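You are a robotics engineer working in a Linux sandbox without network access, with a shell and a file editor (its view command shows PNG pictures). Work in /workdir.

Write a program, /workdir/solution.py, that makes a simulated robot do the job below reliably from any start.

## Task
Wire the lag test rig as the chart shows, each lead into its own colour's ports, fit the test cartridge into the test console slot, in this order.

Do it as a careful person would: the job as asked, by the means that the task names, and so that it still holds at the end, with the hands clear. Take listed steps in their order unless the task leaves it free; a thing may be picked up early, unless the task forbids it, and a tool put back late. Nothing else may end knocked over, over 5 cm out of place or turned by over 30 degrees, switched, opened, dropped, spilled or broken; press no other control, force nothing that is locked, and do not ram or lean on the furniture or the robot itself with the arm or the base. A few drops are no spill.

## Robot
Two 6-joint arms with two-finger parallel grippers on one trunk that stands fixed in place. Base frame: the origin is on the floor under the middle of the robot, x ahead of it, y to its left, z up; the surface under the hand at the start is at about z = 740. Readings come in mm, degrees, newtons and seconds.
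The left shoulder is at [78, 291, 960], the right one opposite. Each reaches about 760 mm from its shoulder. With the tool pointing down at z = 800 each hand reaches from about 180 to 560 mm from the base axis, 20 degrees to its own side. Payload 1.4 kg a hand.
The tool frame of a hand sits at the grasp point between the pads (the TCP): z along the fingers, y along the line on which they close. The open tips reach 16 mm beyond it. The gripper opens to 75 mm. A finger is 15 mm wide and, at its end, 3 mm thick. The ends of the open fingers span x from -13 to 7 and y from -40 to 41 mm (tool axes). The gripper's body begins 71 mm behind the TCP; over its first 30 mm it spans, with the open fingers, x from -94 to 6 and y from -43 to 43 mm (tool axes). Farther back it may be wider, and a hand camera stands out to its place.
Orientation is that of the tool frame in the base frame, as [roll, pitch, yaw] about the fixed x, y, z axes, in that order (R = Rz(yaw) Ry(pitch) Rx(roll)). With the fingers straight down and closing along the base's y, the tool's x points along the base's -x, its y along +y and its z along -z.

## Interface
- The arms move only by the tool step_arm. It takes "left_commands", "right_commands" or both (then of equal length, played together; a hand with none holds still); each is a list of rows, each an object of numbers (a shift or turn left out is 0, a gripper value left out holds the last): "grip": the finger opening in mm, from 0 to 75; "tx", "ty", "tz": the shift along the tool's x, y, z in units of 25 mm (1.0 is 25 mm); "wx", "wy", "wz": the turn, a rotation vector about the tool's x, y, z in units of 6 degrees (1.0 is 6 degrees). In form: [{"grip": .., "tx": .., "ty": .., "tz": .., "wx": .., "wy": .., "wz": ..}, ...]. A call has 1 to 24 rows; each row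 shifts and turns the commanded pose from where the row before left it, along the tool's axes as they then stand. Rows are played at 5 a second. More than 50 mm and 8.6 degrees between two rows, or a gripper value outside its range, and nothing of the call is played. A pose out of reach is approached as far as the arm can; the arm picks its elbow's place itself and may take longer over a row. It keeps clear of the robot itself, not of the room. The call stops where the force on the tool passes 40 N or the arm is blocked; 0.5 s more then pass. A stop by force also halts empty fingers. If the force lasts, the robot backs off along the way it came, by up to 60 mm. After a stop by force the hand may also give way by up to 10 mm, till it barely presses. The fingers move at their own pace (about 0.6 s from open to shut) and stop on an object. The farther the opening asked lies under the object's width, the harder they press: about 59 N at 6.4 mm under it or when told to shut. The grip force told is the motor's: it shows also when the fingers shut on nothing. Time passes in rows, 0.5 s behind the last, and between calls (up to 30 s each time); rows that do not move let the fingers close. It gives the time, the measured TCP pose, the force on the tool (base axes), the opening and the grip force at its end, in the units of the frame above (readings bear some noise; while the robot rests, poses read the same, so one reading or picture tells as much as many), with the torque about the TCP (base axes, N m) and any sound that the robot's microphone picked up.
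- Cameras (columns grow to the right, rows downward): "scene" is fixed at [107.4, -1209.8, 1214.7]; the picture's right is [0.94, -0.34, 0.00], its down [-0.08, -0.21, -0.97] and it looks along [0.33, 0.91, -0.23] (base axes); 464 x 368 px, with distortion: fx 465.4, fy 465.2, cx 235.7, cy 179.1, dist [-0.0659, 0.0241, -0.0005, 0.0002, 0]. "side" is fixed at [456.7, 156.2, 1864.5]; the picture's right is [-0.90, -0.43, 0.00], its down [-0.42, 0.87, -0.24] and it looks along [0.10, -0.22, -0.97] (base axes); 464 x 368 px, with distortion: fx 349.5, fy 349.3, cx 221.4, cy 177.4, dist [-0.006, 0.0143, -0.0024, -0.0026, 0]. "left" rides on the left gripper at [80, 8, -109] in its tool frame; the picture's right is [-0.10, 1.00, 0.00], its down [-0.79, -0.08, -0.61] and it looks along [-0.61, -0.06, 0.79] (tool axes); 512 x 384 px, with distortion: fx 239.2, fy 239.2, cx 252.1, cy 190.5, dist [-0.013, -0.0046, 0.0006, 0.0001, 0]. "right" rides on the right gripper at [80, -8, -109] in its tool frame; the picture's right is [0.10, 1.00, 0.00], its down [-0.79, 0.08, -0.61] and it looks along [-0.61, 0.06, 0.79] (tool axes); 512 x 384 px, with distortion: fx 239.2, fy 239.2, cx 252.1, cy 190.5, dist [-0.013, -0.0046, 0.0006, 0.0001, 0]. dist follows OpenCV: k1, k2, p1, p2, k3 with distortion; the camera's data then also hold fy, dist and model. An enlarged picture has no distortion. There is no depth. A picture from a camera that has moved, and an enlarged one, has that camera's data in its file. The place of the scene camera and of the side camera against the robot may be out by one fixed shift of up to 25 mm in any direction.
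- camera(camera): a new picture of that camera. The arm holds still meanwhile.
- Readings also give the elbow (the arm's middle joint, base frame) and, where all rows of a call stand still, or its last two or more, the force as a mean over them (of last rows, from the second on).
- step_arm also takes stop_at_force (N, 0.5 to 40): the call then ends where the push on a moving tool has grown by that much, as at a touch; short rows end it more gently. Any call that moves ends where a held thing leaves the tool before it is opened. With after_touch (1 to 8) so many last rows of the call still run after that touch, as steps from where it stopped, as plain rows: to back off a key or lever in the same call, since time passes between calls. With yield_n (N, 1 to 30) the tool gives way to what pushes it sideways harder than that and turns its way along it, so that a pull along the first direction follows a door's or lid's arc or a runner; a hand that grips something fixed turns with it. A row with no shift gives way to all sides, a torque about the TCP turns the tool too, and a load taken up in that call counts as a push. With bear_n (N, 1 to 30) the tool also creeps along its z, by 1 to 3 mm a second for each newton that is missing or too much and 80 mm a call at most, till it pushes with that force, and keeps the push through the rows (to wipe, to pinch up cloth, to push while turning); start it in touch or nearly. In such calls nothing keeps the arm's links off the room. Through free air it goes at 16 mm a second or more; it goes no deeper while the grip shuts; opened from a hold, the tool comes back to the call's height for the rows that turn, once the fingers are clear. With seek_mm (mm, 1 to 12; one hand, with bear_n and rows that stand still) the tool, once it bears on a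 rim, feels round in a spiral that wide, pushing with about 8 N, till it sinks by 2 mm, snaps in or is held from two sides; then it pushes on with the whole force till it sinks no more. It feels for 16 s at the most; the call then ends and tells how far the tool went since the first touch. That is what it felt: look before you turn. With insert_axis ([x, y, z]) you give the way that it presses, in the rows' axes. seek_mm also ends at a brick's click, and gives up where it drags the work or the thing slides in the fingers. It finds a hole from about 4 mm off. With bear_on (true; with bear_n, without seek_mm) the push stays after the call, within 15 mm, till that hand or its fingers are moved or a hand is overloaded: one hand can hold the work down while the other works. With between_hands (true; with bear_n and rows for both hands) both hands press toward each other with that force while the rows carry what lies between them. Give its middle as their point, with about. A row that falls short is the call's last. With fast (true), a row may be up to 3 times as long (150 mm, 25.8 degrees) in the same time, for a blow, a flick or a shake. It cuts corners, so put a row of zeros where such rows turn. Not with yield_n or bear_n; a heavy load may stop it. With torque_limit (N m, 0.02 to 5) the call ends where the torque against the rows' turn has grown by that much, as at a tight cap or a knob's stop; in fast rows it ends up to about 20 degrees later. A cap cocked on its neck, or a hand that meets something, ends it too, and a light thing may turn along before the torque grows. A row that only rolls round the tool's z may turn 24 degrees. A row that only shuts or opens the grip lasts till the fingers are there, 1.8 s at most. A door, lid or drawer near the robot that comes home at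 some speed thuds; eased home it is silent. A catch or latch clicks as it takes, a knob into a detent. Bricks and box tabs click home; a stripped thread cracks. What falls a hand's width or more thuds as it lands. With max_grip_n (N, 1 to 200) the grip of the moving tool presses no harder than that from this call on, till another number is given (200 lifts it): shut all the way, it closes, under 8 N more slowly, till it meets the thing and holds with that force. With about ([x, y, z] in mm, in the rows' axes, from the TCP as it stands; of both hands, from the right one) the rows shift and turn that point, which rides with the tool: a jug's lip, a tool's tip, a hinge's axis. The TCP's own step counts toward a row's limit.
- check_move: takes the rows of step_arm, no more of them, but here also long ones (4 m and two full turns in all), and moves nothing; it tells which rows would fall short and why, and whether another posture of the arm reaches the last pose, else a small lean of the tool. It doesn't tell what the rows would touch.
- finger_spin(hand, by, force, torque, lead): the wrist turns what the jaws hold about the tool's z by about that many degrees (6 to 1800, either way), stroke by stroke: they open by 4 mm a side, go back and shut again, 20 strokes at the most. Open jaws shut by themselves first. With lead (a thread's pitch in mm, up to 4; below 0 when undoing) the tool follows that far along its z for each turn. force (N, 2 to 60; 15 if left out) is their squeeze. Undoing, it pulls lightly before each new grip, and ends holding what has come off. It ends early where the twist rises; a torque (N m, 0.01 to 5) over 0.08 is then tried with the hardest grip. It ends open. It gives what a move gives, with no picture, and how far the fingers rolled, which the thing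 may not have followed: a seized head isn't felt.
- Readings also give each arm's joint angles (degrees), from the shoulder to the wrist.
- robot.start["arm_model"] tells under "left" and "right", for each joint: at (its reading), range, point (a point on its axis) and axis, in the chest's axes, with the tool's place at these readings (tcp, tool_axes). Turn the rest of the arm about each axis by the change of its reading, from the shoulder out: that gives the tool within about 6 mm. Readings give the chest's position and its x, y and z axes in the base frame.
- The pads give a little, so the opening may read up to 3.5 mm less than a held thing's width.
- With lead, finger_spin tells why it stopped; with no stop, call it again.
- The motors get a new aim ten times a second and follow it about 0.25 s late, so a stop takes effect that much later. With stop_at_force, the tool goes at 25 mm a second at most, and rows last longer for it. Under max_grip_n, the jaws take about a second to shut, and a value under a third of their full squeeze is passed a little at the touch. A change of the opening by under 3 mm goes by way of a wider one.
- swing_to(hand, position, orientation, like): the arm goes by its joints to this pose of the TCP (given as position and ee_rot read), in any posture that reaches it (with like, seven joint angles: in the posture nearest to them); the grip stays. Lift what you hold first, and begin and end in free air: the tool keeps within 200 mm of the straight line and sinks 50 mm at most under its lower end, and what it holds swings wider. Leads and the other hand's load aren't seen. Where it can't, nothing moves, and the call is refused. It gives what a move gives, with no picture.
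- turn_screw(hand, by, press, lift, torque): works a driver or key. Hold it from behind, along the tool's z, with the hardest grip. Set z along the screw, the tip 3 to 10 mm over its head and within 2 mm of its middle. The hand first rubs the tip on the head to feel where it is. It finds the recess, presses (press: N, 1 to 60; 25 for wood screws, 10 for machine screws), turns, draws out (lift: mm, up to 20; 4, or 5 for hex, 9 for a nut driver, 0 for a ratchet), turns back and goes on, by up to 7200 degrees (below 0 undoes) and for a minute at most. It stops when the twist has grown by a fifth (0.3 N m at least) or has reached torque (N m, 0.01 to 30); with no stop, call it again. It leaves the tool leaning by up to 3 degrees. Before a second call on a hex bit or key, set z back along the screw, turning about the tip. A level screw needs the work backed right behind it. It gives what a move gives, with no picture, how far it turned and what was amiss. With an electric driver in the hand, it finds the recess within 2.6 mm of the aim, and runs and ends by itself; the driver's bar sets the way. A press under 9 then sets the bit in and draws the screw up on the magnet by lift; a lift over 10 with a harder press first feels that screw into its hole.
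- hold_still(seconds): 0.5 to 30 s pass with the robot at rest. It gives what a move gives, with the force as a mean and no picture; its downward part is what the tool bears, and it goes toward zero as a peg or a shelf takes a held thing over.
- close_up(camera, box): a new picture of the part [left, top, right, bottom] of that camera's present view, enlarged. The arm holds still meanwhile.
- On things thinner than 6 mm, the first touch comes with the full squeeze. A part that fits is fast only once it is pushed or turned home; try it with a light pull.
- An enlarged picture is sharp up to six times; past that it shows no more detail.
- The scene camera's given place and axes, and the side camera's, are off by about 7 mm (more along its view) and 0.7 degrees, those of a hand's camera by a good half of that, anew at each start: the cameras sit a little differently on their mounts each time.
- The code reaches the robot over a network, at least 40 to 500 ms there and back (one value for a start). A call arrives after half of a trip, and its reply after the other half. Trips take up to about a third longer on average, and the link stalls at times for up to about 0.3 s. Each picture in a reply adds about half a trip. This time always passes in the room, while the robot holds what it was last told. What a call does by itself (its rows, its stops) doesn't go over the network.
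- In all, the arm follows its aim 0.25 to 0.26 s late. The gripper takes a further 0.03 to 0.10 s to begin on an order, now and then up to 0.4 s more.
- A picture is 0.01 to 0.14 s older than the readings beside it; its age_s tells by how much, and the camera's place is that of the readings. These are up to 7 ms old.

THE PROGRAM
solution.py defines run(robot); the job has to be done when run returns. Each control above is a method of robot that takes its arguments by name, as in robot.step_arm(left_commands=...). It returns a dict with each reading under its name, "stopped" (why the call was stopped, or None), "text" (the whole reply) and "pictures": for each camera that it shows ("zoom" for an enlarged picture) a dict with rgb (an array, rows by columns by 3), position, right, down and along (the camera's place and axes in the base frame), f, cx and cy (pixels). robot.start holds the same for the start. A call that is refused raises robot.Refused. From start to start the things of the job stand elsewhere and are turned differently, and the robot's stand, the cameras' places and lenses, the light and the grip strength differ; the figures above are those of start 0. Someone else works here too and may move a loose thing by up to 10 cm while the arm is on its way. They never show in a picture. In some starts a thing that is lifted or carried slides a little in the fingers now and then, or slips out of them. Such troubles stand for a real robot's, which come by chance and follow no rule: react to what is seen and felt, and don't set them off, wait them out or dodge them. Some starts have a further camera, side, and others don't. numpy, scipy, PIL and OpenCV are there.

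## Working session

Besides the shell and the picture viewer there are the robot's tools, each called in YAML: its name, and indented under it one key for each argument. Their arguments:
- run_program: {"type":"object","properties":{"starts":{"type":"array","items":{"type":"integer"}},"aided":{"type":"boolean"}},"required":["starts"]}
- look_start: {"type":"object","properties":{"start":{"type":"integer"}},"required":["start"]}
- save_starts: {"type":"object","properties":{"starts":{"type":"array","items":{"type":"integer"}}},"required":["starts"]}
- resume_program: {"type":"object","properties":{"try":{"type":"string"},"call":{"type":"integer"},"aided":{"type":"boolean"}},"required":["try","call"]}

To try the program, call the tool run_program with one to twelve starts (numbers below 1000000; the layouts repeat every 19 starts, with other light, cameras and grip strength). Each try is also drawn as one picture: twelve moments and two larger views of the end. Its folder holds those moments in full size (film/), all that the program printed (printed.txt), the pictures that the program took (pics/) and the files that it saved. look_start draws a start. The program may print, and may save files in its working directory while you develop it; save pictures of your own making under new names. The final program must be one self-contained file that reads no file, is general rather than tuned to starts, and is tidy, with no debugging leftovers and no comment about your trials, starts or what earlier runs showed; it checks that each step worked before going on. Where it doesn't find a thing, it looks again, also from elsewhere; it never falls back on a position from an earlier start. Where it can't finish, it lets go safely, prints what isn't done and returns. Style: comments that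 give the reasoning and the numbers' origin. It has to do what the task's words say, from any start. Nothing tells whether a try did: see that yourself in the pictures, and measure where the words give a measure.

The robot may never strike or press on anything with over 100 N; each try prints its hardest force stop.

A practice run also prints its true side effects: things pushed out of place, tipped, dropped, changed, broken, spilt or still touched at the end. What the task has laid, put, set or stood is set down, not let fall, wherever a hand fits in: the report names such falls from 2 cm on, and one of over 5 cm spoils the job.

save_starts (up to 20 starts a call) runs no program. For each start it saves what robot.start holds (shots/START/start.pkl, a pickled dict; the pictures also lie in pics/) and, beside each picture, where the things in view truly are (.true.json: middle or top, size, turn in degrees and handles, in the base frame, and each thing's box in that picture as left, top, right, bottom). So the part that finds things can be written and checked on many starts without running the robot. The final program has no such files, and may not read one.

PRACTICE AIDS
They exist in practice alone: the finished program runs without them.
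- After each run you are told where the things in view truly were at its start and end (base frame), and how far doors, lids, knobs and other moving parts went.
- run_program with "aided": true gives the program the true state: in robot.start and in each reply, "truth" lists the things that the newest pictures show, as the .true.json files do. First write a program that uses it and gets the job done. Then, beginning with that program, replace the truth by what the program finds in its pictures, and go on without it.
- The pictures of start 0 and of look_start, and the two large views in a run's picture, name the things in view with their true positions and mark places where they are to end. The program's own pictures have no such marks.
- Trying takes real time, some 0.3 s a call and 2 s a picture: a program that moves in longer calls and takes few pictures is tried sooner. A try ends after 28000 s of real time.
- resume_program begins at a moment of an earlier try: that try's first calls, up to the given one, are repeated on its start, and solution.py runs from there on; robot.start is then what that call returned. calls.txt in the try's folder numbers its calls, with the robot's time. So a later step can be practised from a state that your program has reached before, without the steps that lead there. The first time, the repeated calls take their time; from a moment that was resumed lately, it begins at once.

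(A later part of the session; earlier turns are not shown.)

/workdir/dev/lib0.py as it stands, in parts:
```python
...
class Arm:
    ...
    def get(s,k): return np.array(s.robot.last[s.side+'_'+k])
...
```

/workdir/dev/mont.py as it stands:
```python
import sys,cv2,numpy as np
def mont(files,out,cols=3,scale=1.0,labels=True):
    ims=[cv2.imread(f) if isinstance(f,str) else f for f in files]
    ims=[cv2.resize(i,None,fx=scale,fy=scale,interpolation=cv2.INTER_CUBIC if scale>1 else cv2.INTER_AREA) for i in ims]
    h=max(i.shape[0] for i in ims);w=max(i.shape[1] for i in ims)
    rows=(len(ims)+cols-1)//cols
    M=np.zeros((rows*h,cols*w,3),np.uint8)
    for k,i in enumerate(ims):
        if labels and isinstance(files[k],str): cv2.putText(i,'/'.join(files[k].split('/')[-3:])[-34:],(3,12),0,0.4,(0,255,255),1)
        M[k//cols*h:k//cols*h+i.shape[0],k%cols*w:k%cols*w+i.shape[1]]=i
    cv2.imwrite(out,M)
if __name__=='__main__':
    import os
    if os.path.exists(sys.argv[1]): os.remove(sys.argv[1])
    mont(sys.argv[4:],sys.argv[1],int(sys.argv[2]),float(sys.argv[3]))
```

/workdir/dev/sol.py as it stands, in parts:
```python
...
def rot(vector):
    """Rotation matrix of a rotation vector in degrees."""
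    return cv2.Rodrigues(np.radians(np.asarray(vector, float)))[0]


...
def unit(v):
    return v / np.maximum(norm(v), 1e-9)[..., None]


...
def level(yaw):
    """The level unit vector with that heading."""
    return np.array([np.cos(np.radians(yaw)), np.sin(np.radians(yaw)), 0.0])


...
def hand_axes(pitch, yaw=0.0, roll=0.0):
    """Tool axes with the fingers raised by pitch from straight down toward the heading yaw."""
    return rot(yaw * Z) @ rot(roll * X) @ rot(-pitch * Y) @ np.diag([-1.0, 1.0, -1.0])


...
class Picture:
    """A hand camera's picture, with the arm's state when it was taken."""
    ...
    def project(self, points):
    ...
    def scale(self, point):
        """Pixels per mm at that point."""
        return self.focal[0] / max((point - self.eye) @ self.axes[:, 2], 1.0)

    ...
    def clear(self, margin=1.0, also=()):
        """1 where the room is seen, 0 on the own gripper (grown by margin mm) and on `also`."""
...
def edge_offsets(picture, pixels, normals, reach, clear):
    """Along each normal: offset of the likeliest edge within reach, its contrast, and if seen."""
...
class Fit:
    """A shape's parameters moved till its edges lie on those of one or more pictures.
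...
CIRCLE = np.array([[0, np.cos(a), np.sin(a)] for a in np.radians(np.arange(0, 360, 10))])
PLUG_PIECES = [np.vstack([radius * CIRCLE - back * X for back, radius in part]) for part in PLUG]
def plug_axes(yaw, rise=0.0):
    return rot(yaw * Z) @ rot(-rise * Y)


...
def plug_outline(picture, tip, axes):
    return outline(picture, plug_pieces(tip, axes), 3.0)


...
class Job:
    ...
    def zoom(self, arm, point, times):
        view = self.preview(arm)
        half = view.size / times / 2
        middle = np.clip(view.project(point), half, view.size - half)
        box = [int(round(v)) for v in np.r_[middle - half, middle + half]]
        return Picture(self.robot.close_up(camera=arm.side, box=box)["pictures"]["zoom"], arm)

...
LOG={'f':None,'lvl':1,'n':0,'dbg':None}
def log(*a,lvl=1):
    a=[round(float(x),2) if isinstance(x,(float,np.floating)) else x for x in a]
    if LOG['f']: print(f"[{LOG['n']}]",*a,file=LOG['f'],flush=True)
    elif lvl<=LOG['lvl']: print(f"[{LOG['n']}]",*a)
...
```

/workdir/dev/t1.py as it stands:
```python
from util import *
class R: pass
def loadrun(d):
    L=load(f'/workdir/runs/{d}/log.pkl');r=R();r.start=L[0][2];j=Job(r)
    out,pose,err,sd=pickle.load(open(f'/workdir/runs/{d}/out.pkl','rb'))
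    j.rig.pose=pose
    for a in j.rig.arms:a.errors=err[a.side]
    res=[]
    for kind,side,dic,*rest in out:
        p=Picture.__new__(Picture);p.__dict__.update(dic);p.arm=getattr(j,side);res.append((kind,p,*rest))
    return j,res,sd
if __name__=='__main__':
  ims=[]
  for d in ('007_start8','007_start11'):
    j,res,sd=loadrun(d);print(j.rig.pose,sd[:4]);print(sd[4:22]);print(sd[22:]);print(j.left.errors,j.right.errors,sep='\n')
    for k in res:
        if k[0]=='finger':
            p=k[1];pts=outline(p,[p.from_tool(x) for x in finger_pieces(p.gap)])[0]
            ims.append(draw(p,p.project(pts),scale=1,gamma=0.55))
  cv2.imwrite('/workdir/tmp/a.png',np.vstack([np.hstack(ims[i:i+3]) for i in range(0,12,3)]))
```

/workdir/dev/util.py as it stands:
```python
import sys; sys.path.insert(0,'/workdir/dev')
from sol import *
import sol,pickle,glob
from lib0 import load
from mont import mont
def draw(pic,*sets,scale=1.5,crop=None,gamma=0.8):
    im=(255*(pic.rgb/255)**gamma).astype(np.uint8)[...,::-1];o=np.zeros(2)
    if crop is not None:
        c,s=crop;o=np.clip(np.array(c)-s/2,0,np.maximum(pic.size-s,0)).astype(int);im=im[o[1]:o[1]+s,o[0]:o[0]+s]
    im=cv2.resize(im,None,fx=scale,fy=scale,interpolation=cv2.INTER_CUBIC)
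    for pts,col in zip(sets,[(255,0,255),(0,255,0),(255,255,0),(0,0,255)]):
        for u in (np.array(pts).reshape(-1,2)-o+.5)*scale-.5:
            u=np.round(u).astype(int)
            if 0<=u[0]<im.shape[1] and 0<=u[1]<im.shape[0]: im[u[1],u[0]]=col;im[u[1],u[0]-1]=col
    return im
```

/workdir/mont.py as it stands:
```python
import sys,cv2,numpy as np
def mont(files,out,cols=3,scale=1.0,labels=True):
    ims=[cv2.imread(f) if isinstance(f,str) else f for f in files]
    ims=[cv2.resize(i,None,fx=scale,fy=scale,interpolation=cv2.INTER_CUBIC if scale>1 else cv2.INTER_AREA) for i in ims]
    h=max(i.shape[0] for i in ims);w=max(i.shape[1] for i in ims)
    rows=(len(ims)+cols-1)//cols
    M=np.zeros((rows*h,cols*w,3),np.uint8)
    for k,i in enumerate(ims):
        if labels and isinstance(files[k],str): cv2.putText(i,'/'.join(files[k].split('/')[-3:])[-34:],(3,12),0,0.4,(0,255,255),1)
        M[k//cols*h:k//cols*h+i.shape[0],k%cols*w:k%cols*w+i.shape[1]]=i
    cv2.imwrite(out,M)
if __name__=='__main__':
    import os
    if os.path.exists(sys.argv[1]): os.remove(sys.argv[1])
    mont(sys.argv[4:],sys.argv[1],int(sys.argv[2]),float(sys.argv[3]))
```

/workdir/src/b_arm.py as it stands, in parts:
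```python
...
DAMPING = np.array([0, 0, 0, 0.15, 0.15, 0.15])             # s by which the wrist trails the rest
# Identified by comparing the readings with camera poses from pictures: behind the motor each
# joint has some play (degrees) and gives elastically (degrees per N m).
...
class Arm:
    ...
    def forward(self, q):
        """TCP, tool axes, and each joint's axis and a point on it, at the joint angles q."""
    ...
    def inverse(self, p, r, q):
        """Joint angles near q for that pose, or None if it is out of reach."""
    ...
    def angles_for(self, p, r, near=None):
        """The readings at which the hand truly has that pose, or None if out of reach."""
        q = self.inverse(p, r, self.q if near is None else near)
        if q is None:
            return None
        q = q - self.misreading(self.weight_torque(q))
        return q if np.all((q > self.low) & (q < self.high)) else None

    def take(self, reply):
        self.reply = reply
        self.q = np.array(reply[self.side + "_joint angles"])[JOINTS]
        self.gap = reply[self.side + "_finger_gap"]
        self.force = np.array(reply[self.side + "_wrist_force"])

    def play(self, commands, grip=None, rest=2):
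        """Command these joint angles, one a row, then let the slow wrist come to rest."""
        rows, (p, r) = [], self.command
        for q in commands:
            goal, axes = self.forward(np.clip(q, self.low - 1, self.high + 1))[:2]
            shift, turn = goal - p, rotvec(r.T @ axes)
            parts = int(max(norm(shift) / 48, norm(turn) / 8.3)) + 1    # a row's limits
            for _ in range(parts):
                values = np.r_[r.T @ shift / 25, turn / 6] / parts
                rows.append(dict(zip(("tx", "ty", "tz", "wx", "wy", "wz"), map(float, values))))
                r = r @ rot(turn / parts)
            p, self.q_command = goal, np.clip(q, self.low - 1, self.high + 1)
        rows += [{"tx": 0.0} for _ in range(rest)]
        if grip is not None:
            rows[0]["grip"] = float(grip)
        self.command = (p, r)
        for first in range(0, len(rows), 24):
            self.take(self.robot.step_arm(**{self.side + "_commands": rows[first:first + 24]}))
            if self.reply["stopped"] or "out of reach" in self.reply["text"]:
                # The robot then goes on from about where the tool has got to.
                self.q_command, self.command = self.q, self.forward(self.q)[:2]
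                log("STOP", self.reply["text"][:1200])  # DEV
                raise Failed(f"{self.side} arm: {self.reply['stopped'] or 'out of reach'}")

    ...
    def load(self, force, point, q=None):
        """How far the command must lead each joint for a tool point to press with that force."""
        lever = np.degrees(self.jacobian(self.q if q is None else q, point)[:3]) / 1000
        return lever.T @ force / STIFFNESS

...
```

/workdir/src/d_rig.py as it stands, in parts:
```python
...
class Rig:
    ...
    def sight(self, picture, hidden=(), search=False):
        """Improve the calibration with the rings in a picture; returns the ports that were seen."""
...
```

run_program:
  starts: [1,2,7,12,15,18]
  aided: true

```text
start 1: the program ran to its end; ended at 90 s after 60 calls; force stops 0; side effects: none; picture: runs/008_start1/film.png
truly, at the start (base frame, mm): yellow lead middle [363.0, 225.0, 743.0]; yellow plug middle [478.0, 224.0, 746.0], turned -102.0 degrees; yellow plug middle [468.0, 179.0, 746.0], turned -102.0 degrees; white lead middle [385.0, 330.0, 743.0]; white plug middle [482.0, 387.0, 746.0], turned -70.0 degrees; white plug middle [498.0, 344.0, 746.0], turned -70.0 degrees; green lead middle [308.0, 5.0, 745.0]; green plug middle [421.0, 25.0, 746.0], turned -84.0 degrees; green plug middle [418.0, -16.0, 746.0], turned -95.0 degrees; blue lead middle [390.0, 22.0, 744.0]; blue plug middle [488.0, 79.0, 746.0], turned -72.0 degrees; blue plug middle [505.0, 36.0, 746.0], turned -73.0 degrees; red lead middle [272.0, -57.0, 743.0]; red plug middle [384.0, -74.0, 746.0], turned -107.0 degrees; red plug middle [371.0, -115.0, 746.0], turned -110.0 degrees; black lead middle [252.0, -216.0, 743.0]
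truly, at the end (base frame, mm): yellow lead middle [363.0, 225.0, 743.0]; yellow plug middle [478.0, 224.0, 746.0], turned -102.0 degrees; yellow plug middle [468.0, 179.0, 746.0], turned -102.0 degrees; white lead middle [385.0, 330.0, 743.0]; white plug middle [482.0, 387.0, 746.0], turned -70.0 degrees; white plug middle [498.0, 344.0, 746.0], turned -70.0 degrees; green lead middle [308.0, 5.0, 745.0]; green plug middle [421.0, 25.0, 746.0], turned -84.0 degrees; green plug middle [418.0, -16.0, 746.0], turned -95.0 degrees; blue lead middle [390.0, 22.0, 744.0]; blue plug middle [488.0, 79.0, 746.0], turned -72.0 degrees; blue plug middle [505.0, 36.0, 746.0], turned -73.0 degrees; red lead middle [272.0, -57.0, 743.0]; red plug middle [384.0, -74.0, 746.0], turned -107.0 degrees; red plug middle [371.0, -115.0, 746.0], turned -110.0 degrees; black lead middle [252.0, -216.0, 743.0]
[564.04 325.85 737.82  -1.76]

start 2: the program ran to its end; ended at 91 s after 60 calls; force stops 0; side effects: none; picture: runs/008_start2/film.png
truly, at the start (base frame, mm): yellow lead middle [367.0, 194.0, 743.0]; yellow plug middle [479.0, 217.0, 746.0], turned -90.0 degrees; yellow plug middle [479.0, 171.0, 746.0], turned -90.0 degrees; white lead middle [403.0, 440.0, 738.0]; white plug middle [508.0, 393.0, 746.0], turned -126.0 degrees; white plug middle [480.0, 356.0, 746.0], turned -127.0 degrees; green lead middle [329.0, 43.0, 743.0]; green plug middle [443.0, 33.0, 746.0], turned -106.0 degrees; green plug middle [430.0, -11.0, 746.0], turned -106.0 degrees; blue lead middle [305.0, 133.0, 743.0]; blue plug middle [419.0, 130.0, 746.0], turned -103.0 degrees; blue plug middle [409.0, 85.0, 746.0], turned -103.0 degrees; red lead middle [357.0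, -122.0, 744.0]; red plug middle [454.0, -65.0, 746.0], turned -71.0 degrees; red plug middle [469.0, -108.0, 746.0], turned -71.0 degrees; black lead middle [411.0, -368.0, 743.0]
truly, at the end (base frame, mm): yellow lead middle [367.0, 194.0, 743.0]; yellow plug middle [479.0, 217.0, 746.0], turned -90.0 degrees; yellow plug middle [479.0, 171.0, 746.0], turned -90.0 degrees; white lead middle [403.0, 440.0, 738.0]; white plug middle [508.0, 393.0, 746.0], turned -126.0 degrees; white plug middle [480.0, 356.0, 746.0], turned -127.0 degrees; green lead middle [329.0, 43.0, 743.0]; green plug middle [443.0, 33.0, 746.0], turned -106.0 degrees; green plug middle [430.0, -11.0, 746.0], turned -106.0 degrees; blue lead middle [305.0, 133.0, 743.0]; blue plug middle [419.0, 130.0, 746.0], turned -103.0 degrees; blue plug middle [409.0, 85.0, 746.0], turned -103.0 degrees; red lead middle [357.0, -122.0, 744.0]; red plug middle [454.0, -65.0, 746.0], turned -71.0 degrees; red plug middle [469.0, -108.0, 746.0], turned -71.0 degrees; black lead middle [411.0, -368.0, 743.0]
[573.19 316.38 737.53  -2.51]

start 7: the program ran to its end; ended at 82 s after 47 calls; force stops 0; side effects: none; picture: runs/008_start7/film.png
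truly, at the start (base frame, mm): yellow lead middle [333.0, 233.0, 744.0]; yellow plug middle [442.0, 244.0, 746.0], turned -89.0 degrees; yellow plug middle [447.0, 226.0, 746.0], turned -85.0 degrees; white lead middle [331.0, 292.0, 744.0]; white plug middle [431.0, 357.0, 746.0], turned -67.0 degrees; white plug middle [437.0, 313.0, 746.0], turned -65.0 degrees; green lead middle [296.0, 11.0, 743.0]; green plug middle [399.0, 61.0, 746.0], turned -76.0 degrees; green plug middle [411.0, 17.0, 746.0], turned -76.0 degrees; blue lead middle [383.0, 126.0, 743.0]; blue plug middle [492.0, 161.0, 746.0], turned -84.0 degrees; blue plug middle [497.0, 115.0, 746.0], turned -84.0 degrees; red lead middle [385.0, -84.0, 743.0]; red plug middle [480.0, -19.0, 746.0], turned -67.0 degrees; red plug middle [498.0, -61.0, 746.0], turned -67.0 degrees; black lead middle [335.0, -323.0, 743.0]
truly, at the end (base frame, mm): yellow lead middle [333.0, 233.0, 744.0]; yellow plug middle [442.0, 244.0, 746.0], turned -89.0 degrees; yellow plug middle [447.0, 226.0, 746.0], turned -85.0 degrees; white lead middle [331.0, 292.0, 744.0]; white plug middle [431.0, 357.0, 746.0], turned -67.0 degrees; white plug middle [437.0, 313.0, 746.0], turned -65.0 degrees; green lead middle [296.0, 11.0, 743.0]; green plug middle [399.0, 61.0, 746.0], turned -76.0 degrees; green plug middle [411.0, 17.0, 746.0], turned -76.0 degrees; blue lead middle [383.0, 126.0, 743.0]; blue plug middle [492.0, 161.0, 746.0], turned -84.0 degrees; blue plug middle [497.0, 115.0, 746.0], turned -84.0 degrees; red lead middle [385.0, -84.0, 743.0]; red plug middle [480.0, -19.0, 746.0], turned -67.0 degrees; red plug middle [498.0, -61.0, 746.0], turned -67.0 degrees; black lead middle [335.0, -323.0,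 743.0]
[554.88 388.03 733.12   0.08]

start 12: the program crashed; ended at 2 s after 1 calls; force stops 0; side effects: none; picture: runs/008_start12/film.png
truly, at the start (base frame, mm): yellow lead middle [268.0, 214.0, 743.0]; yellow plug middle [377.0, 250.0, 746.0], turned -83.0 degrees; yellow plug middle [382.0, 205.0, 746.0], turned -83.0 degrees; white lead middle [259.0, 296.0, 743.0]; white plug middle [362.0, 347.0, 746.0], turned -75.0 degrees; white plug middle [373.0, 302.0, 746.0], turned -75.0 degrees; green lead middle [268.0, 95.0, 743.0]; green plug middle [381.0, 79.0, 746.0], turned -110.0 degrees; green plug middle [365.0, 35.0, 746.0], turned -110.0 degrees; blue lead middle [348.0, 143.0, 743.0]; blue plug middle [462.0, 140.0, 746.0], turned -103.0 degrees; blue plug middle [452.0, 95.0, 746.0], turned -103.0 degrees; red lead middle [284.0, -9.0, 743.0]; red plug middle [397.0, -28.0, 746.0], turned -111.0 degrees; red plug middle [380.0, -71.0, 746.0], turned -111.0 degrees; black lead middle [357.0, -341.0, 743.0]
truly, at the end (base frame, mm): yellow lead middle [268.0, 214.0, 743.0]; yellow plug middle [377.0, 250.0, 746.0], turned -83.0 degrees; yellow plug middle [382.0, 205.0, 746.0], turned -83.0 degrees; white lead middle [259.0, 296.0, 743.0]; white plug middle [362.0, 347.0, 746.0], turned -75.0 degrees; white plug middle [373.0, 302.0, 746.0], turned -75.0 degrees; green lead middle [268.0, 95.0, 743.0]; green plug middle [381.0, 79.0, 746.0], turned -110.0 degrees; green plug middle [365.0, 35.0, 746.0], turned -110.0 degrees; blue lead middle [348.0, 143.0, 743.0]; blue plug middle [462.0, 140.0, 746.0], turned -103.0 degrees; blue plug middle [452.0, 95.0, 746.0], turned -103.0 degrees; red lead middle [284.0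, -9.0, 743.0]; red plug middle [397.0, -28.0, 746.0], turned -111.0 degrees; red plug middle [380.0, -71.0, 746.0], turned -111.0 degrees; black lead middle [357.0, -341.0, 743.0]
the left hand cannot reach [ 296.  260. 1025.]
[550. 340. 737.   0.]
Traceback (most recent call last):
  File "solution.py", line 830, in run
    _pickle.dump((out,j.rig.pose,{a.side:a.errors for a in j.rig.arms},np.sqrt(np.diag(j.rig.cov))),open('out.pkl','wb'))
                                                                                       ^^^^^^^^^
AttributeError: 'Rig' object has no attribute 'cov'

start 15: the program ran to its end; ended at 89 s after 60 calls; force stops 0; side effects: none; picture: runs/008_start15/film.png
truly, at the start (base frame, mm): yellow lead middle [364.0, 214.0, 743.0]; yellow plug middle [473.0, 250.0, 746.0], turned -83.0 degrees; yellow plug middle [478.0, 204.0, 746.0], turned -83.0 degrees; white lead middle [385.0, 340.0, 743.0]; white plug middle [498.0, 355.0, 746.0], turned -94.0 degrees; white plug middle [495.0, 309.0, 746.0], turned -94.0 degrees; green lead middle [315.0, 45.0, 744.0]; green plug middle [421.0, 89.0, 746.0], turned -85.0 degrees; green plug middle [431.0, 33.0, 746.0], turned -80.0 degrees; blue lead middle [373.0, 145.0, 743.0]; blue plug middle [484.0, 172.0, 746.0], turned -88.0 degrees; blue plug middle [485.0, 126.0, 746.0], turned -88.0 degrees; red lead middle [395.0, 79.0, 743.0]; red plug middle [511.0, 79.0, 746.0], turned -104.0 degrees; red plug middle [498.0, 35.0, 746.0], turned -97.0 degrees; black lead middle [242.0, -293.0, 742.0]
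truly, at the end (base frame, mm): yellow lead middle [364.0, 214.0, 743.0]; yellow plug middle [473.0, 250.0, 746.0], turned -83.0 degrees; yellow plug middle [478.0, 204.0, 746.0], turned -83.0 degrees; white lead middle [385.0, 340.0, 743.0]; white plug middle [498.0, 355.0, 746.0], turned -94.0 degrees; white plug middle [495.0, 309.0, 746.0], turned -94.0 degrees; green lead middle [315.0, 45.0, 744.0]; green plug middle [421.0, 89.0, 746.0], turned -85.0 degrees; green plug middle [431.0, 33.0, 746.0], turned -80.0 degrees; blue lead middle [373.0, 145.0, 743.0]; blue plug middle [484.0, 172.0, 746.0], turned -88.0 degrees; blue plug middle [485.0, 126.0, 746.0], turned -88.0 degrees; red lead middle [395.0, 79.0, 743.0]; red plug middle [511.0, 79.0, 746.0], turned -104.0 degrees; red plug middle [498.0, 35.0, 746.0], turned -97.0 degrees; black lead middle [242.0, -293.0, 742.0]
[542.4  398.44 737.43   1.46]

start 18: the program ran to its end; ended at 74 s after 47 calls; force stops 0; side effects: none; picture: runs/008_start18/film.png
truly, at the start (base frame, mm): yellow lead middle [394.0, 154.0, 743.0]; yellow plug middle [500.0, 197.0, 746.0], turned -79.0 degrees; yellow plug middle [508.0, 152.0, 746.0], turned -79.0 degrees; white lead middle [383.0, 333.0, 743.0]; white plug middle [500.0, 323.0, 746.0], turned -124.0 degrees; white plug middle [474.0, 286.0, 746.0], turned -124.0 degrees; green lead middle [357.0, -3.0, 744.0]; green plug middle [466.0, 8.0, 746.0], turned -97.0 degrees; green plug middle [472.0, -34.0, 746.0], turned -96.0 degrees; blue lead middle [361.0, 52.0, 744.0]; blue plug middle [474.0, 100.0, 746.0], turned -75.0 degrees; blue plug middle [463.0, 62.0, 746.0], turned -66.0 degrees; red lead middle [314.0, -128.0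, 743.0]; red plug middle [415.0, -75.0, 746.0], turned -74.0 degrees; red plug middle [428.0, -119.0, 746.0], turned -74.0 degrees; black lead middle [387.0, -323.0, 743.0]
truly, at the end (base frame, mm): yellow lead middle [394.0, 154.0, 743.0]; yellow plug middle [500.0, 197.0, 746.0], turned -79.0 degrees; yellow plug middle [508.0, 152.0, 746.0], turned -79.0 degrees; white lead middle [383.0, 333.0, 743.0]; white plug middle [500.0, 323.0, 746.0], turned -124.0 degrees; white plug middle [474.0, 286.0, 746.0], turned -124.0 degrees; green lead middle [357.0, -3.0, 744.0]; green plug middle [466.0, 8.0, 746.0], turned -97.0 degrees; green plug middle [472.0, -34.0, 746.0], turned -96.0 degrees; blue lead middle [361.0, 52.0, 744.0]; blue plug middle [474.0, 100.0, 746.0], turned -75.0 degrees; blue plug middle [463.0, 62.0, 746.0], turned -66.0 degrees; red lead middle [314.0, -128.0, 743.0]; red plug middle [415.0, -75.0, 746.0], turned -74.0 degrees; red plug middle [428.0, -119.0, 746.0], turned -74.0 degrees; black lead middle [387.0, -323.0, 743.0]
[560.24 335.25 733.64  -0.48]
```

```bash
cd /workdir; for k in 1 2 7 15 18; do echo == $k; grep -v "  ring" runs/008_start$k/log.txt | cut -c1-150 | awk '/rough/{n=split($0,a,",");printf "r%d ",n;next} /survey|first/{n=split($0,a,",");printf "s%d | ",n;next} {print}'; done
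```

```text
== 1
r8 s10 | r7 s9 | r9 s12 | r8 s8 | r1 s7 | r6 s7 | r1 s2 | r9 s10 | r7 s8 | r8 s12 | r8 s8 | r5 s7 | r7 s8 | r1 s2 | [44] the left hand cannot reach [405. 188. 998.]
[60] [ 1.93 -0.09  0.44 -1.85  0.63 -1.87 -1.83  0.78 -0.45 -0.43 -0.21  0.18  0.04 -0.    0.   -0.   -0.01 -0.01]
[60] [-1.73 -0.03  0.46  2.93 -0.11  1.86  0.51  3.98 -2.35 -0.1  -0.17  0.07 -0.   -0.    0.    0.   -0.03  0.01]
== 2
r8 s10 | r6 s8 | r9 s12 | r7 s8 | r1 s7 | r6 s8 | r1 s3 | r9 s10 | r8 s8 | r8 s12 | r8 s8 | r5 s7 | r7 s8 | r1 s2 | [44] the left hand cannot reach [412. 180. 998.]
[60] [ 2.2   0.14  0.06 -3.54 -0.48  1.7   0.89 -0.48 -1.65 -0.09 -0.61 -0.17  0.03  0.    0.   -0.   -0.02  0.  ]
[60] [-2.67  0.33  0.26  2.57 -0.52  0.65 -1.97 -0.73  1.57 -0.24  0.03  0.1   0.01  0.    0.    0.   -0.03  0.  ]
== 7
r7 s9 | r6 s9 | r9 s12 | r7 s8 | r1 s7 | r5 s7 | r1 s3 | [16] the right hand cannot reach [ 399. -106.  993.]
r9 s12 | r7 s8 | r8 s12 | r8 s8 | r5 s7 | r7 s8 | r1 s2 | [31] the left hand cannot reach [400. 245. 993.]
[47] [ 0.13  0.49  0.33 -0.24  0.47  1.97  0.1   0.54 -3.93 -0.03 -0.07 -0.24  0.01  0.    0.   -0.   -0.03 -0.  ]
[47] [-0.37  0.74  0.15  0.06 -1.05 -2.45  5.32 -3.21 -6.24 -0.05 -0.2  -0.17  0.02  0.    0.    0.   -0.01  0.  ]
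== 15
r8 s10 | r6 s8 | r9 s12 | r7 s8 | r5 s7 | r7 s8 | r1 s2 | [16] the right hand cannot reach [ 403. -106.  995.]
r8 s11 | r8 s9 | r8 s12 | r8 s8 | r5 s7 | r6 s8 | r1 s2 | [60] [-1.37 -0.09  0.49  2.4  -0.32  2.11 -0.64 -1.51  0.28  0.22 -0.08 -0.18 -0.   -0.    0.    0.   -0.01 -0.01]
[60] [ 0.79  0.33  0.19 -1.31 -1.72 -1.71 -0.85  0.02  0.12  0.31 -0.   -0.19  0.02  0.    0.   -0.    0.02  0.  ]
== 18
r8 s9 | r6 s10 | r9 s12 | r7 s7 | r5 s7 | r5 s7 | r1 s3 | [16] the right hand cannot reach [ 400. -162.  994.]
r9 s10 | r8 s9 | r8 s12 | r8 s8 | r5 s7 | r7 s8 | r1 s2 | [31] the left hand cannot reach [403. 194. 993.]
[47] [ 1.39 -0.11  0.38 -1.03  2.3  -1.76  0.56 -2.47  2.49  0.04 -0.09  0.28 -0.02 -0.    0.   -0.    0.02 -0.01]
[47] [-0.23  0.49 -0.16  0.49 -0.13 -3.78  2.85 -0.14 -5.45  0.01 -0.27 -0.42  0.01  0.   -0.    0.    0.01 -0.01]
```

```bash
cd /workdir/dev && cat > t2.py <<'E'
from t1 import *
j,res,sd=loadrun('008_start1')
a=j.left;a.errors*=0
for y in (291,150,0):
  print('y',y)
  for z in (750,800,850,900,930,960,990):
    row=[]
    for x in range(250,641,30):
        ok=[p for p in range(-30,46,3) if a.angles_for(np.array([x,y,z],float),hand_axes(p),np.array([10,30,80,70,90,10.])) is not None]
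        row.append(f'{ok[0]:4d}' if ok else '   -')
    print(z,*row)
print('   ',*[f'{x:4d}' for x in range(250,641,30)])
E
python3 t2.py; cd ..; python3 mont.py tmp/a.png 3 1 $(ls runs/008_start15/pics/*zoom.png) 
```

```text
y 291
750  -30  -30  -30  -30  -30  -30  -24  -18  -12   -6    0    9   15   24
800  -30  -30  -30  -30  -30  -27  -21  -15  -12   -3    3    9   18   24
850  -30  -30  -30  -30  -27  -21  -18  -12   -6    0    6   12   18   27
900  -30  -30  -27  -24  -18  -15  -12   -6    0    3    9   15   24   30
930  -27  -24  -21  -18  -15   -9   -6   -3    3    6   12   18   27   33
960  -18  -15  -15  -12   -9   -6   -3    3    6   12   15   21   30   36
990   -9   -9   -6   -6   -3    0    3    6   12   15   21   27   33   39
y 150
750  -30  -30  -30  -30  -30  -27  -21  -15   -9    0    6   12   21   27
800  -30  -30  -30  -30  -30  -24  -18  -12   -6    0    9   15   21   30
850  -30  -30  -30  -30  -24  -18  -12   -9   -3    3   12   18   24   30
900  -30  -30  -24  -21  -15  -12   -6   -3    3    9   15   21   27   33
930  -27  -24  -18  -15  -12   -6   -3    0    6   12   18   24   30   36
960  -18  -15  -12   -9   -6   -3    3    6    9   15   21   27   33   39
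990   -9   -6   -6   -3    0    3    6    9   15   18   24   30   36   42
y 0
750  -30  -30  -30  -27  -21  -12   -6    3    9   15   24   30   36   45
800  -30  -30  -30  -24  -18   -9   -3    3   12   18   24   30   39   45
850  -30  -30  -24  -18  -12   -6    0    6   15   21   27   33   39    -
900  -27  -21  -15   -9   -6    0    6   12   18   24   30   36   45    -
930  -18  -15   -9   -3    0    6    9   15   21   27   33   39   45    -
960   -9   -6   -3    3    6    9   15   21   27   33   39   42    -    -
990    0    3    6    9   12   15   21   24   30   36   42    -    -    -
     250  280  310  340  370  400  430  460  490  520  550  580  610  640
```

View /workdir/tmp/a.png

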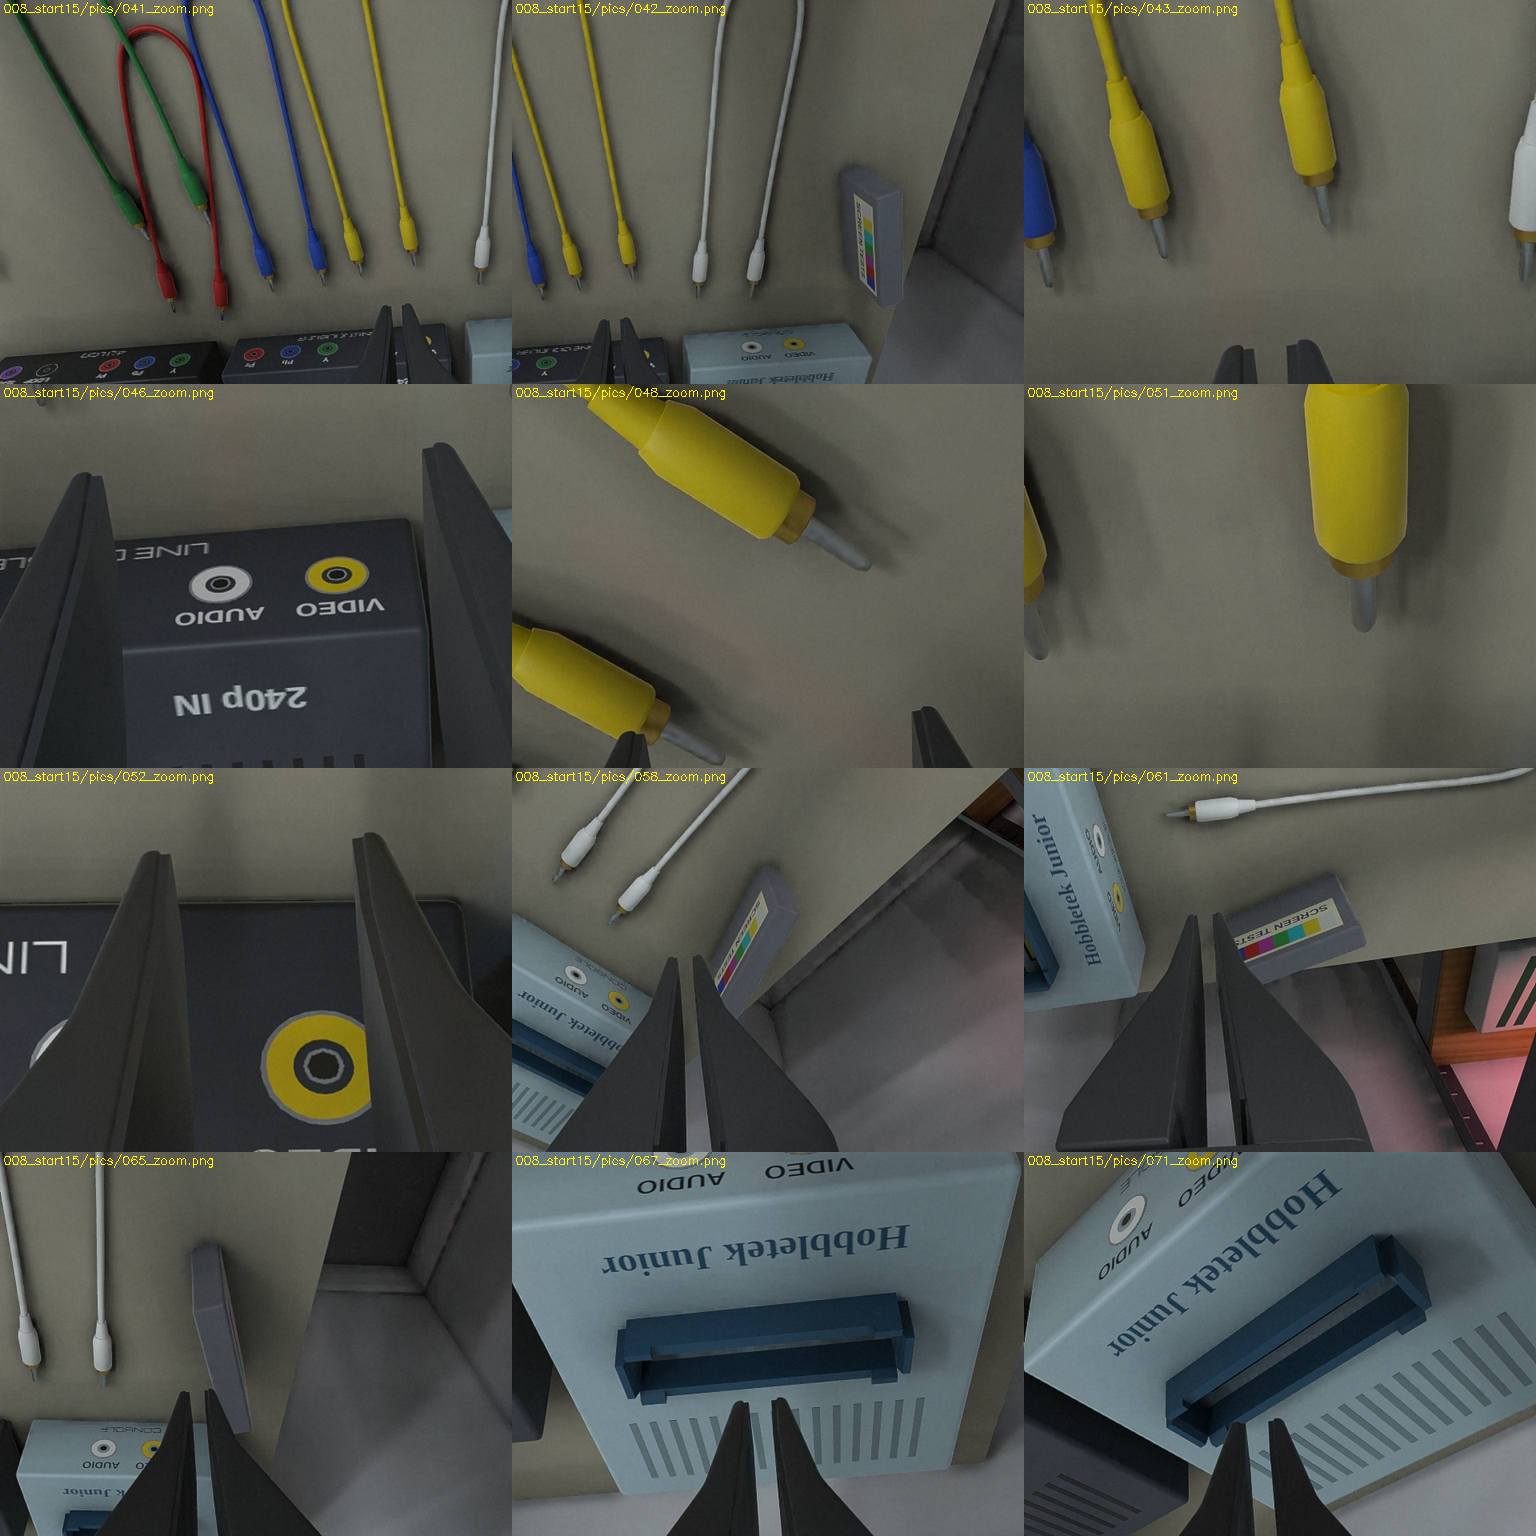

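```bash
cd /workdir/dev && cat > tune_plug.py <<'E'
from t1 import *
from scipy.optimize import least_squares
def shape(s):
    pin,rp,rc,lc,r0,c0,rb,l1,l2,r2,r3,l3,r4,nose,rn=s
    P=[[(0,rn),(nose,rp),(pin,rp)],[(pin,rc),(lc,rc)],[(lc,r0),(c0,rb),(l1,rb),(l2,r2)],[(l2,r3),(l3,r4)],[(l3,2.0),(l3+3,2.0)]]
    return [np.vstack([r*CIRCLE-b*X for b,r in part]) for part in P]
s0=np.array([13,1.6,4.1,17,5.2,19,5.95,37,41,4.2,3.8,52,2.6,1.5,0.7])
views=[]
for d in ('007_start8','007_start11','008_start1','008_start2','008_start15'):
    j,res,sd=loadrun(d)
    for k in res:
        if k[0]=='plug' and k[1].scale(k[2])>4.5: views.append((k[1],k[2],k[3],j))
def place(p,v): return v[:3],plug_axes(v[3],v[4])
def sdist(p,pieces,px):
    out=[]
    for piece in pieces:
        fl=p.project(piece);h=fl[cv2.convexHull(fl.astype(np.float32),returnPoints=False).ravel()]
        n=unit((np.roll(h,-1,0)-h)[:,::-1]*[1,-1]);out.append((px@n.T-(h*n).sum(1)).max(1))
    return np.min(out,0)
s=s0.copy();V=[np.r_[c+26*level(y),y,0] for p,c,y,j in views]
for it in range(3):
    sol.PLUG_PIECES[:]=shape(s);E=[]
    for i,(p,c,y,j) in enumerate(views):
        cl=p.clear(3)
        if it==0:V[i]=Fit([(p,cl)],place,plug_outline,V[i],[5,5,1,4,.5],5).values
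        pts,n,o=plug_outline(p,*place(p,V[i]));px=p.project(pts)
        off,con,seen=edge_offsets(p,px,n,[10,5,3][it],cl);ok=seen&(con>0.5)&(o<4)
        E.append((px+off[:,None]*n)[ok])
    def f(x):
        P=shape(x[:15]);r=[(x[:15]-s0)/np.r_[[2]*6,0.001,[2]*8]]
        for i,(p,c,y,j) in enumerate(views):
            v=x[15+5*i:20+5*i];o,A=place(p,v)
            r+=[sdist(p,[o+q@A.T for q in P],E[i]),[(v[2]-c[2])/2,v[4]/0.03]]
        return np.concatenate(r)
    R=least_squares(f,np.r_[s,np.ravel(V)],loss='cauchy',f_scale=[2,1,.5][it],max_nfev=15);s=R.x[:15];V=list(R.x[15:].reshape(-1,5))
    print(s,np.median(abs(R.fun)))
for v,(p,c,y,j) in zip(V,views):print(v[:3]-26*level(v[3])-c,v[3]-y,v[4],round(p.scale(c),1))
sol.PLUG_PIECES[:]=shape(s)
ims=[draw(p,p.project(plug_outline(p,*place(p,v))[0]),scale=1) for v,(p,*_) in zip(V,views)][-6:]
cv2.imwrite('/workdir/tmp/a.png',np.vstack([np.hstack(ims[i:i+3]) for i in (0,3)]))
E
rm ../tmp/a.png; time python3 tune_plug.py
```

```text
[13.31  1.53  4.19 17.42  5.5  18.33  5.95 36.62 41.68  4.5   4.06 51.96  2.72  1.26  1.44] 0.6137137953498
[13.99  1.6   4.23 17.91  5.3  19.08  5.95 38.17 42.52  4.68  4.17 55.54  2.35  1.25  1.09] 0.38788582292303797
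[14.1   1.61  4.26 18.06  5.34 19.22  5.95 38.59 42.8   4.73  4.14 54.94  2.53  0.59  1.35] 0.29686297145334706
[-0.01 -0.2   2.1 ] -1.810921500645434 -0.00012124678582430154 7.4
[-1.12 -3.82 -0.65] -1.8678349234927154 0.00032355987915990114 8.3
[-6.55  0.24 -5.35] 0.3352964039245631 0.00019623709834031298 6.2
[-3.98 -1.21 -3.99] -0.3458371089653825 -1.7858646542560528 6.9
[-2.74  0.73 -2.03] -0.39572111381611014 -2.1269522697720387 7.8
[16.2  -3.76  0.08] 5.032732824629829 1.544898554849775e-05 6.0
[5.78 1.93 4.3 ] 8.933732226829163 3.0157468480606375e-05 7.9
[ 7.77  4.28 -0.18] 9.459848078059395 -1.5748320015220434e-05 5.7
[-6.9  -4.83  0.03] -1.3277844521051385 1.058103485843123e-08 7.7
[13.72  0.29  0.16] -3.8732692529705086 -7.016364285214439e-06 5.9
[ 1.85 -3.22  0.38] -10.547653117729496 8.090255325235778e-05 7.6
real	0m14.736s
user	0m17.966s
sys	0m0.213s
```

View /workdir/tmp/a.png

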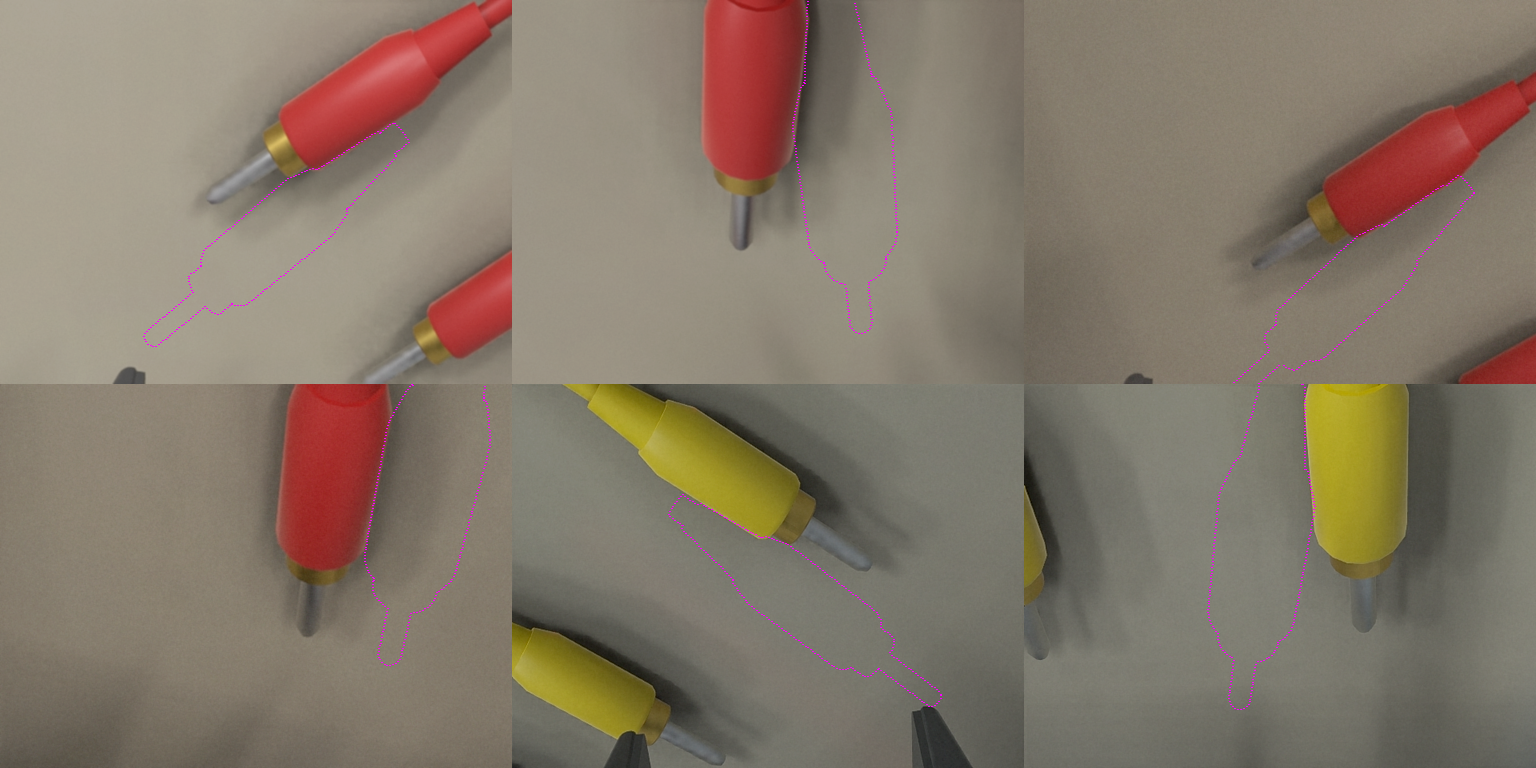

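```bash
cd /workdir/dev && cat > replay.py <<'E'
from util import *
class R: pass
def replay(d):
    """yield (call number, name, kwargs, Picture) with the commanded pose tracked."""
    L=load(f'/workdir/runs/{d}/log.pkl');r=R();r.start=L[0][2];j=Job(r);pics=[]
    for n,(name,k,rep,_) in enumerate(L):
        if name=='step_arm':
            for a in j.rig.arms:
                rows=k.get(a.side+'_commands')
                if rows:
                    p,A=a.command
                    for w in rows:
                        p=p+A@[25*w.get(x,0) for x in('tx','ty','tz')];A=A@rot([6*w.get(x,0) for x in('wx','wy','wz')])
                    a.take(rep);a.command=(p,A);q=a.inverse(p,A,a.q)
                    if rep['stopped'] or q is None: q=a.q;a.command=a.forward(q)[:2]
                    a.q_command=q
        elif name in('camera','close_up') and k['camera'] in('left','right'):
            a=getattr(j,k['camera']);p=Picture(list(rep['pictures'].values())[0],a);p.n=n;p.kind=name;pics.append(p)
    j.L=L
    return j,pics
E
cat > t3.py <<'E'
from replay import *
for d in sys.argv[1:]:
  for sides in (['right'],['left'],['right','left']):
    j,pics=replay(d);sol.LOG['lvl']=0
    for s in sides:
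        for p in [p for p in pics if p.kind=='camera' and p.arm.side==s][:7]: j.rig.sight(p,search=True)
    print(d,sides,j.rig.pose)
    for s in sides: print('  ',getattr(j,s).errors[:12])
    print('   rms',np.array([s[0].left_over.std() for s in j.rig.sightings]))
    print('   wob',np.sqrt(np.mean([s[0].wobble**2 for s in j.rig.sightings],0)))
E
python3 t3.py 008_start2 008_start7
```

```text
008_start2 ['right'] [545.78 339.98 737.18  -0.06]
   [-0.01  0.29  0.23  2.64 -0.48  0.83 -1.41  0.12  2.6  -0.21 -0.03  0.09]
   rms [0.05 0.21 0.05 0.1  0.07]
   wob [0.03 0.01 0.01 0.01 0.05 0.03]
008_start2 ['left'] [571.89 334.89 735.55  -0.18]
   [-0.01  0.21  0.14 -3.71 -0.63  1.81  0.94 -1.73 -0.62 -0.29 -0.58 -0.14]
   rms [0.05 0.05 0.04 0.03 0.05 0.07]
   wob [0.02 0.01 0.01 0.02 0.02 0.02]
008_start2 ['right', 'left'] [573.01 316.7  737.97  -2.44]
   [-2.6   0.22  0.34  2.54 -0.44  0.63 -1.75 -0.9   2.24 -0.29 -0.08  0.11]
   [ 2.1   0.06  0.18 -3.65 -0.65  1.66  0.64 -0.88 -1.97 -0.26 -0.65 -0.15]
   rms [0.09 0.21 0.06 0.09 0.08 0.05 0.07 0.06 0.05 0.04 0.07]
   wob [0.02 0.01 0.01 0.03 0.04 0.03]
008_start7 ['right'] [551.41 391.13 733.03   0.33]
   [-0.01  0.68  0.25 -0.04 -1.02 -2.37  5.7  -2.81 -5.89  0.   -0.21 -0.18]
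   rms [0.06 0.08 0.04 0.06 0.08]
   wob [0.02 0.01 0.01 0.01 0.01 0.02]
008_start7 ['left'] [555.38 388.21 733.72   0.2 ]
   [ 0.01  0.47  0.16 -0.06  0.42  1.99 -0.16 -0.1  -3.53 -0.08 -0.09 -0.22]
   rms [0.04 0.04 0.05 0.04 0.05 0.05]
   wob [0.01 0.01 0.01 0.01 0.02 0.01]
008_start7 ['right', 'left'] [555.48 387.43 733.01   0.02]
   [-0.39  0.69  0.27 -0.06 -0.99 -2.44  5.67 -3.35 -6.02 -0.05 -0.21 -0.17]
   [ 0.14  0.48  0.29 -0.19  0.43  1.94 -0.03  0.23 -3.43 -0.05 -0.09 -0.22]
   rms [0.06 0.08 0.04 0.06 0.07 0.04 0.05 0.05 0.04 0.04 0.05]
   wob [0.01 0.01 0.01 0.02 0.02 0.01]
```

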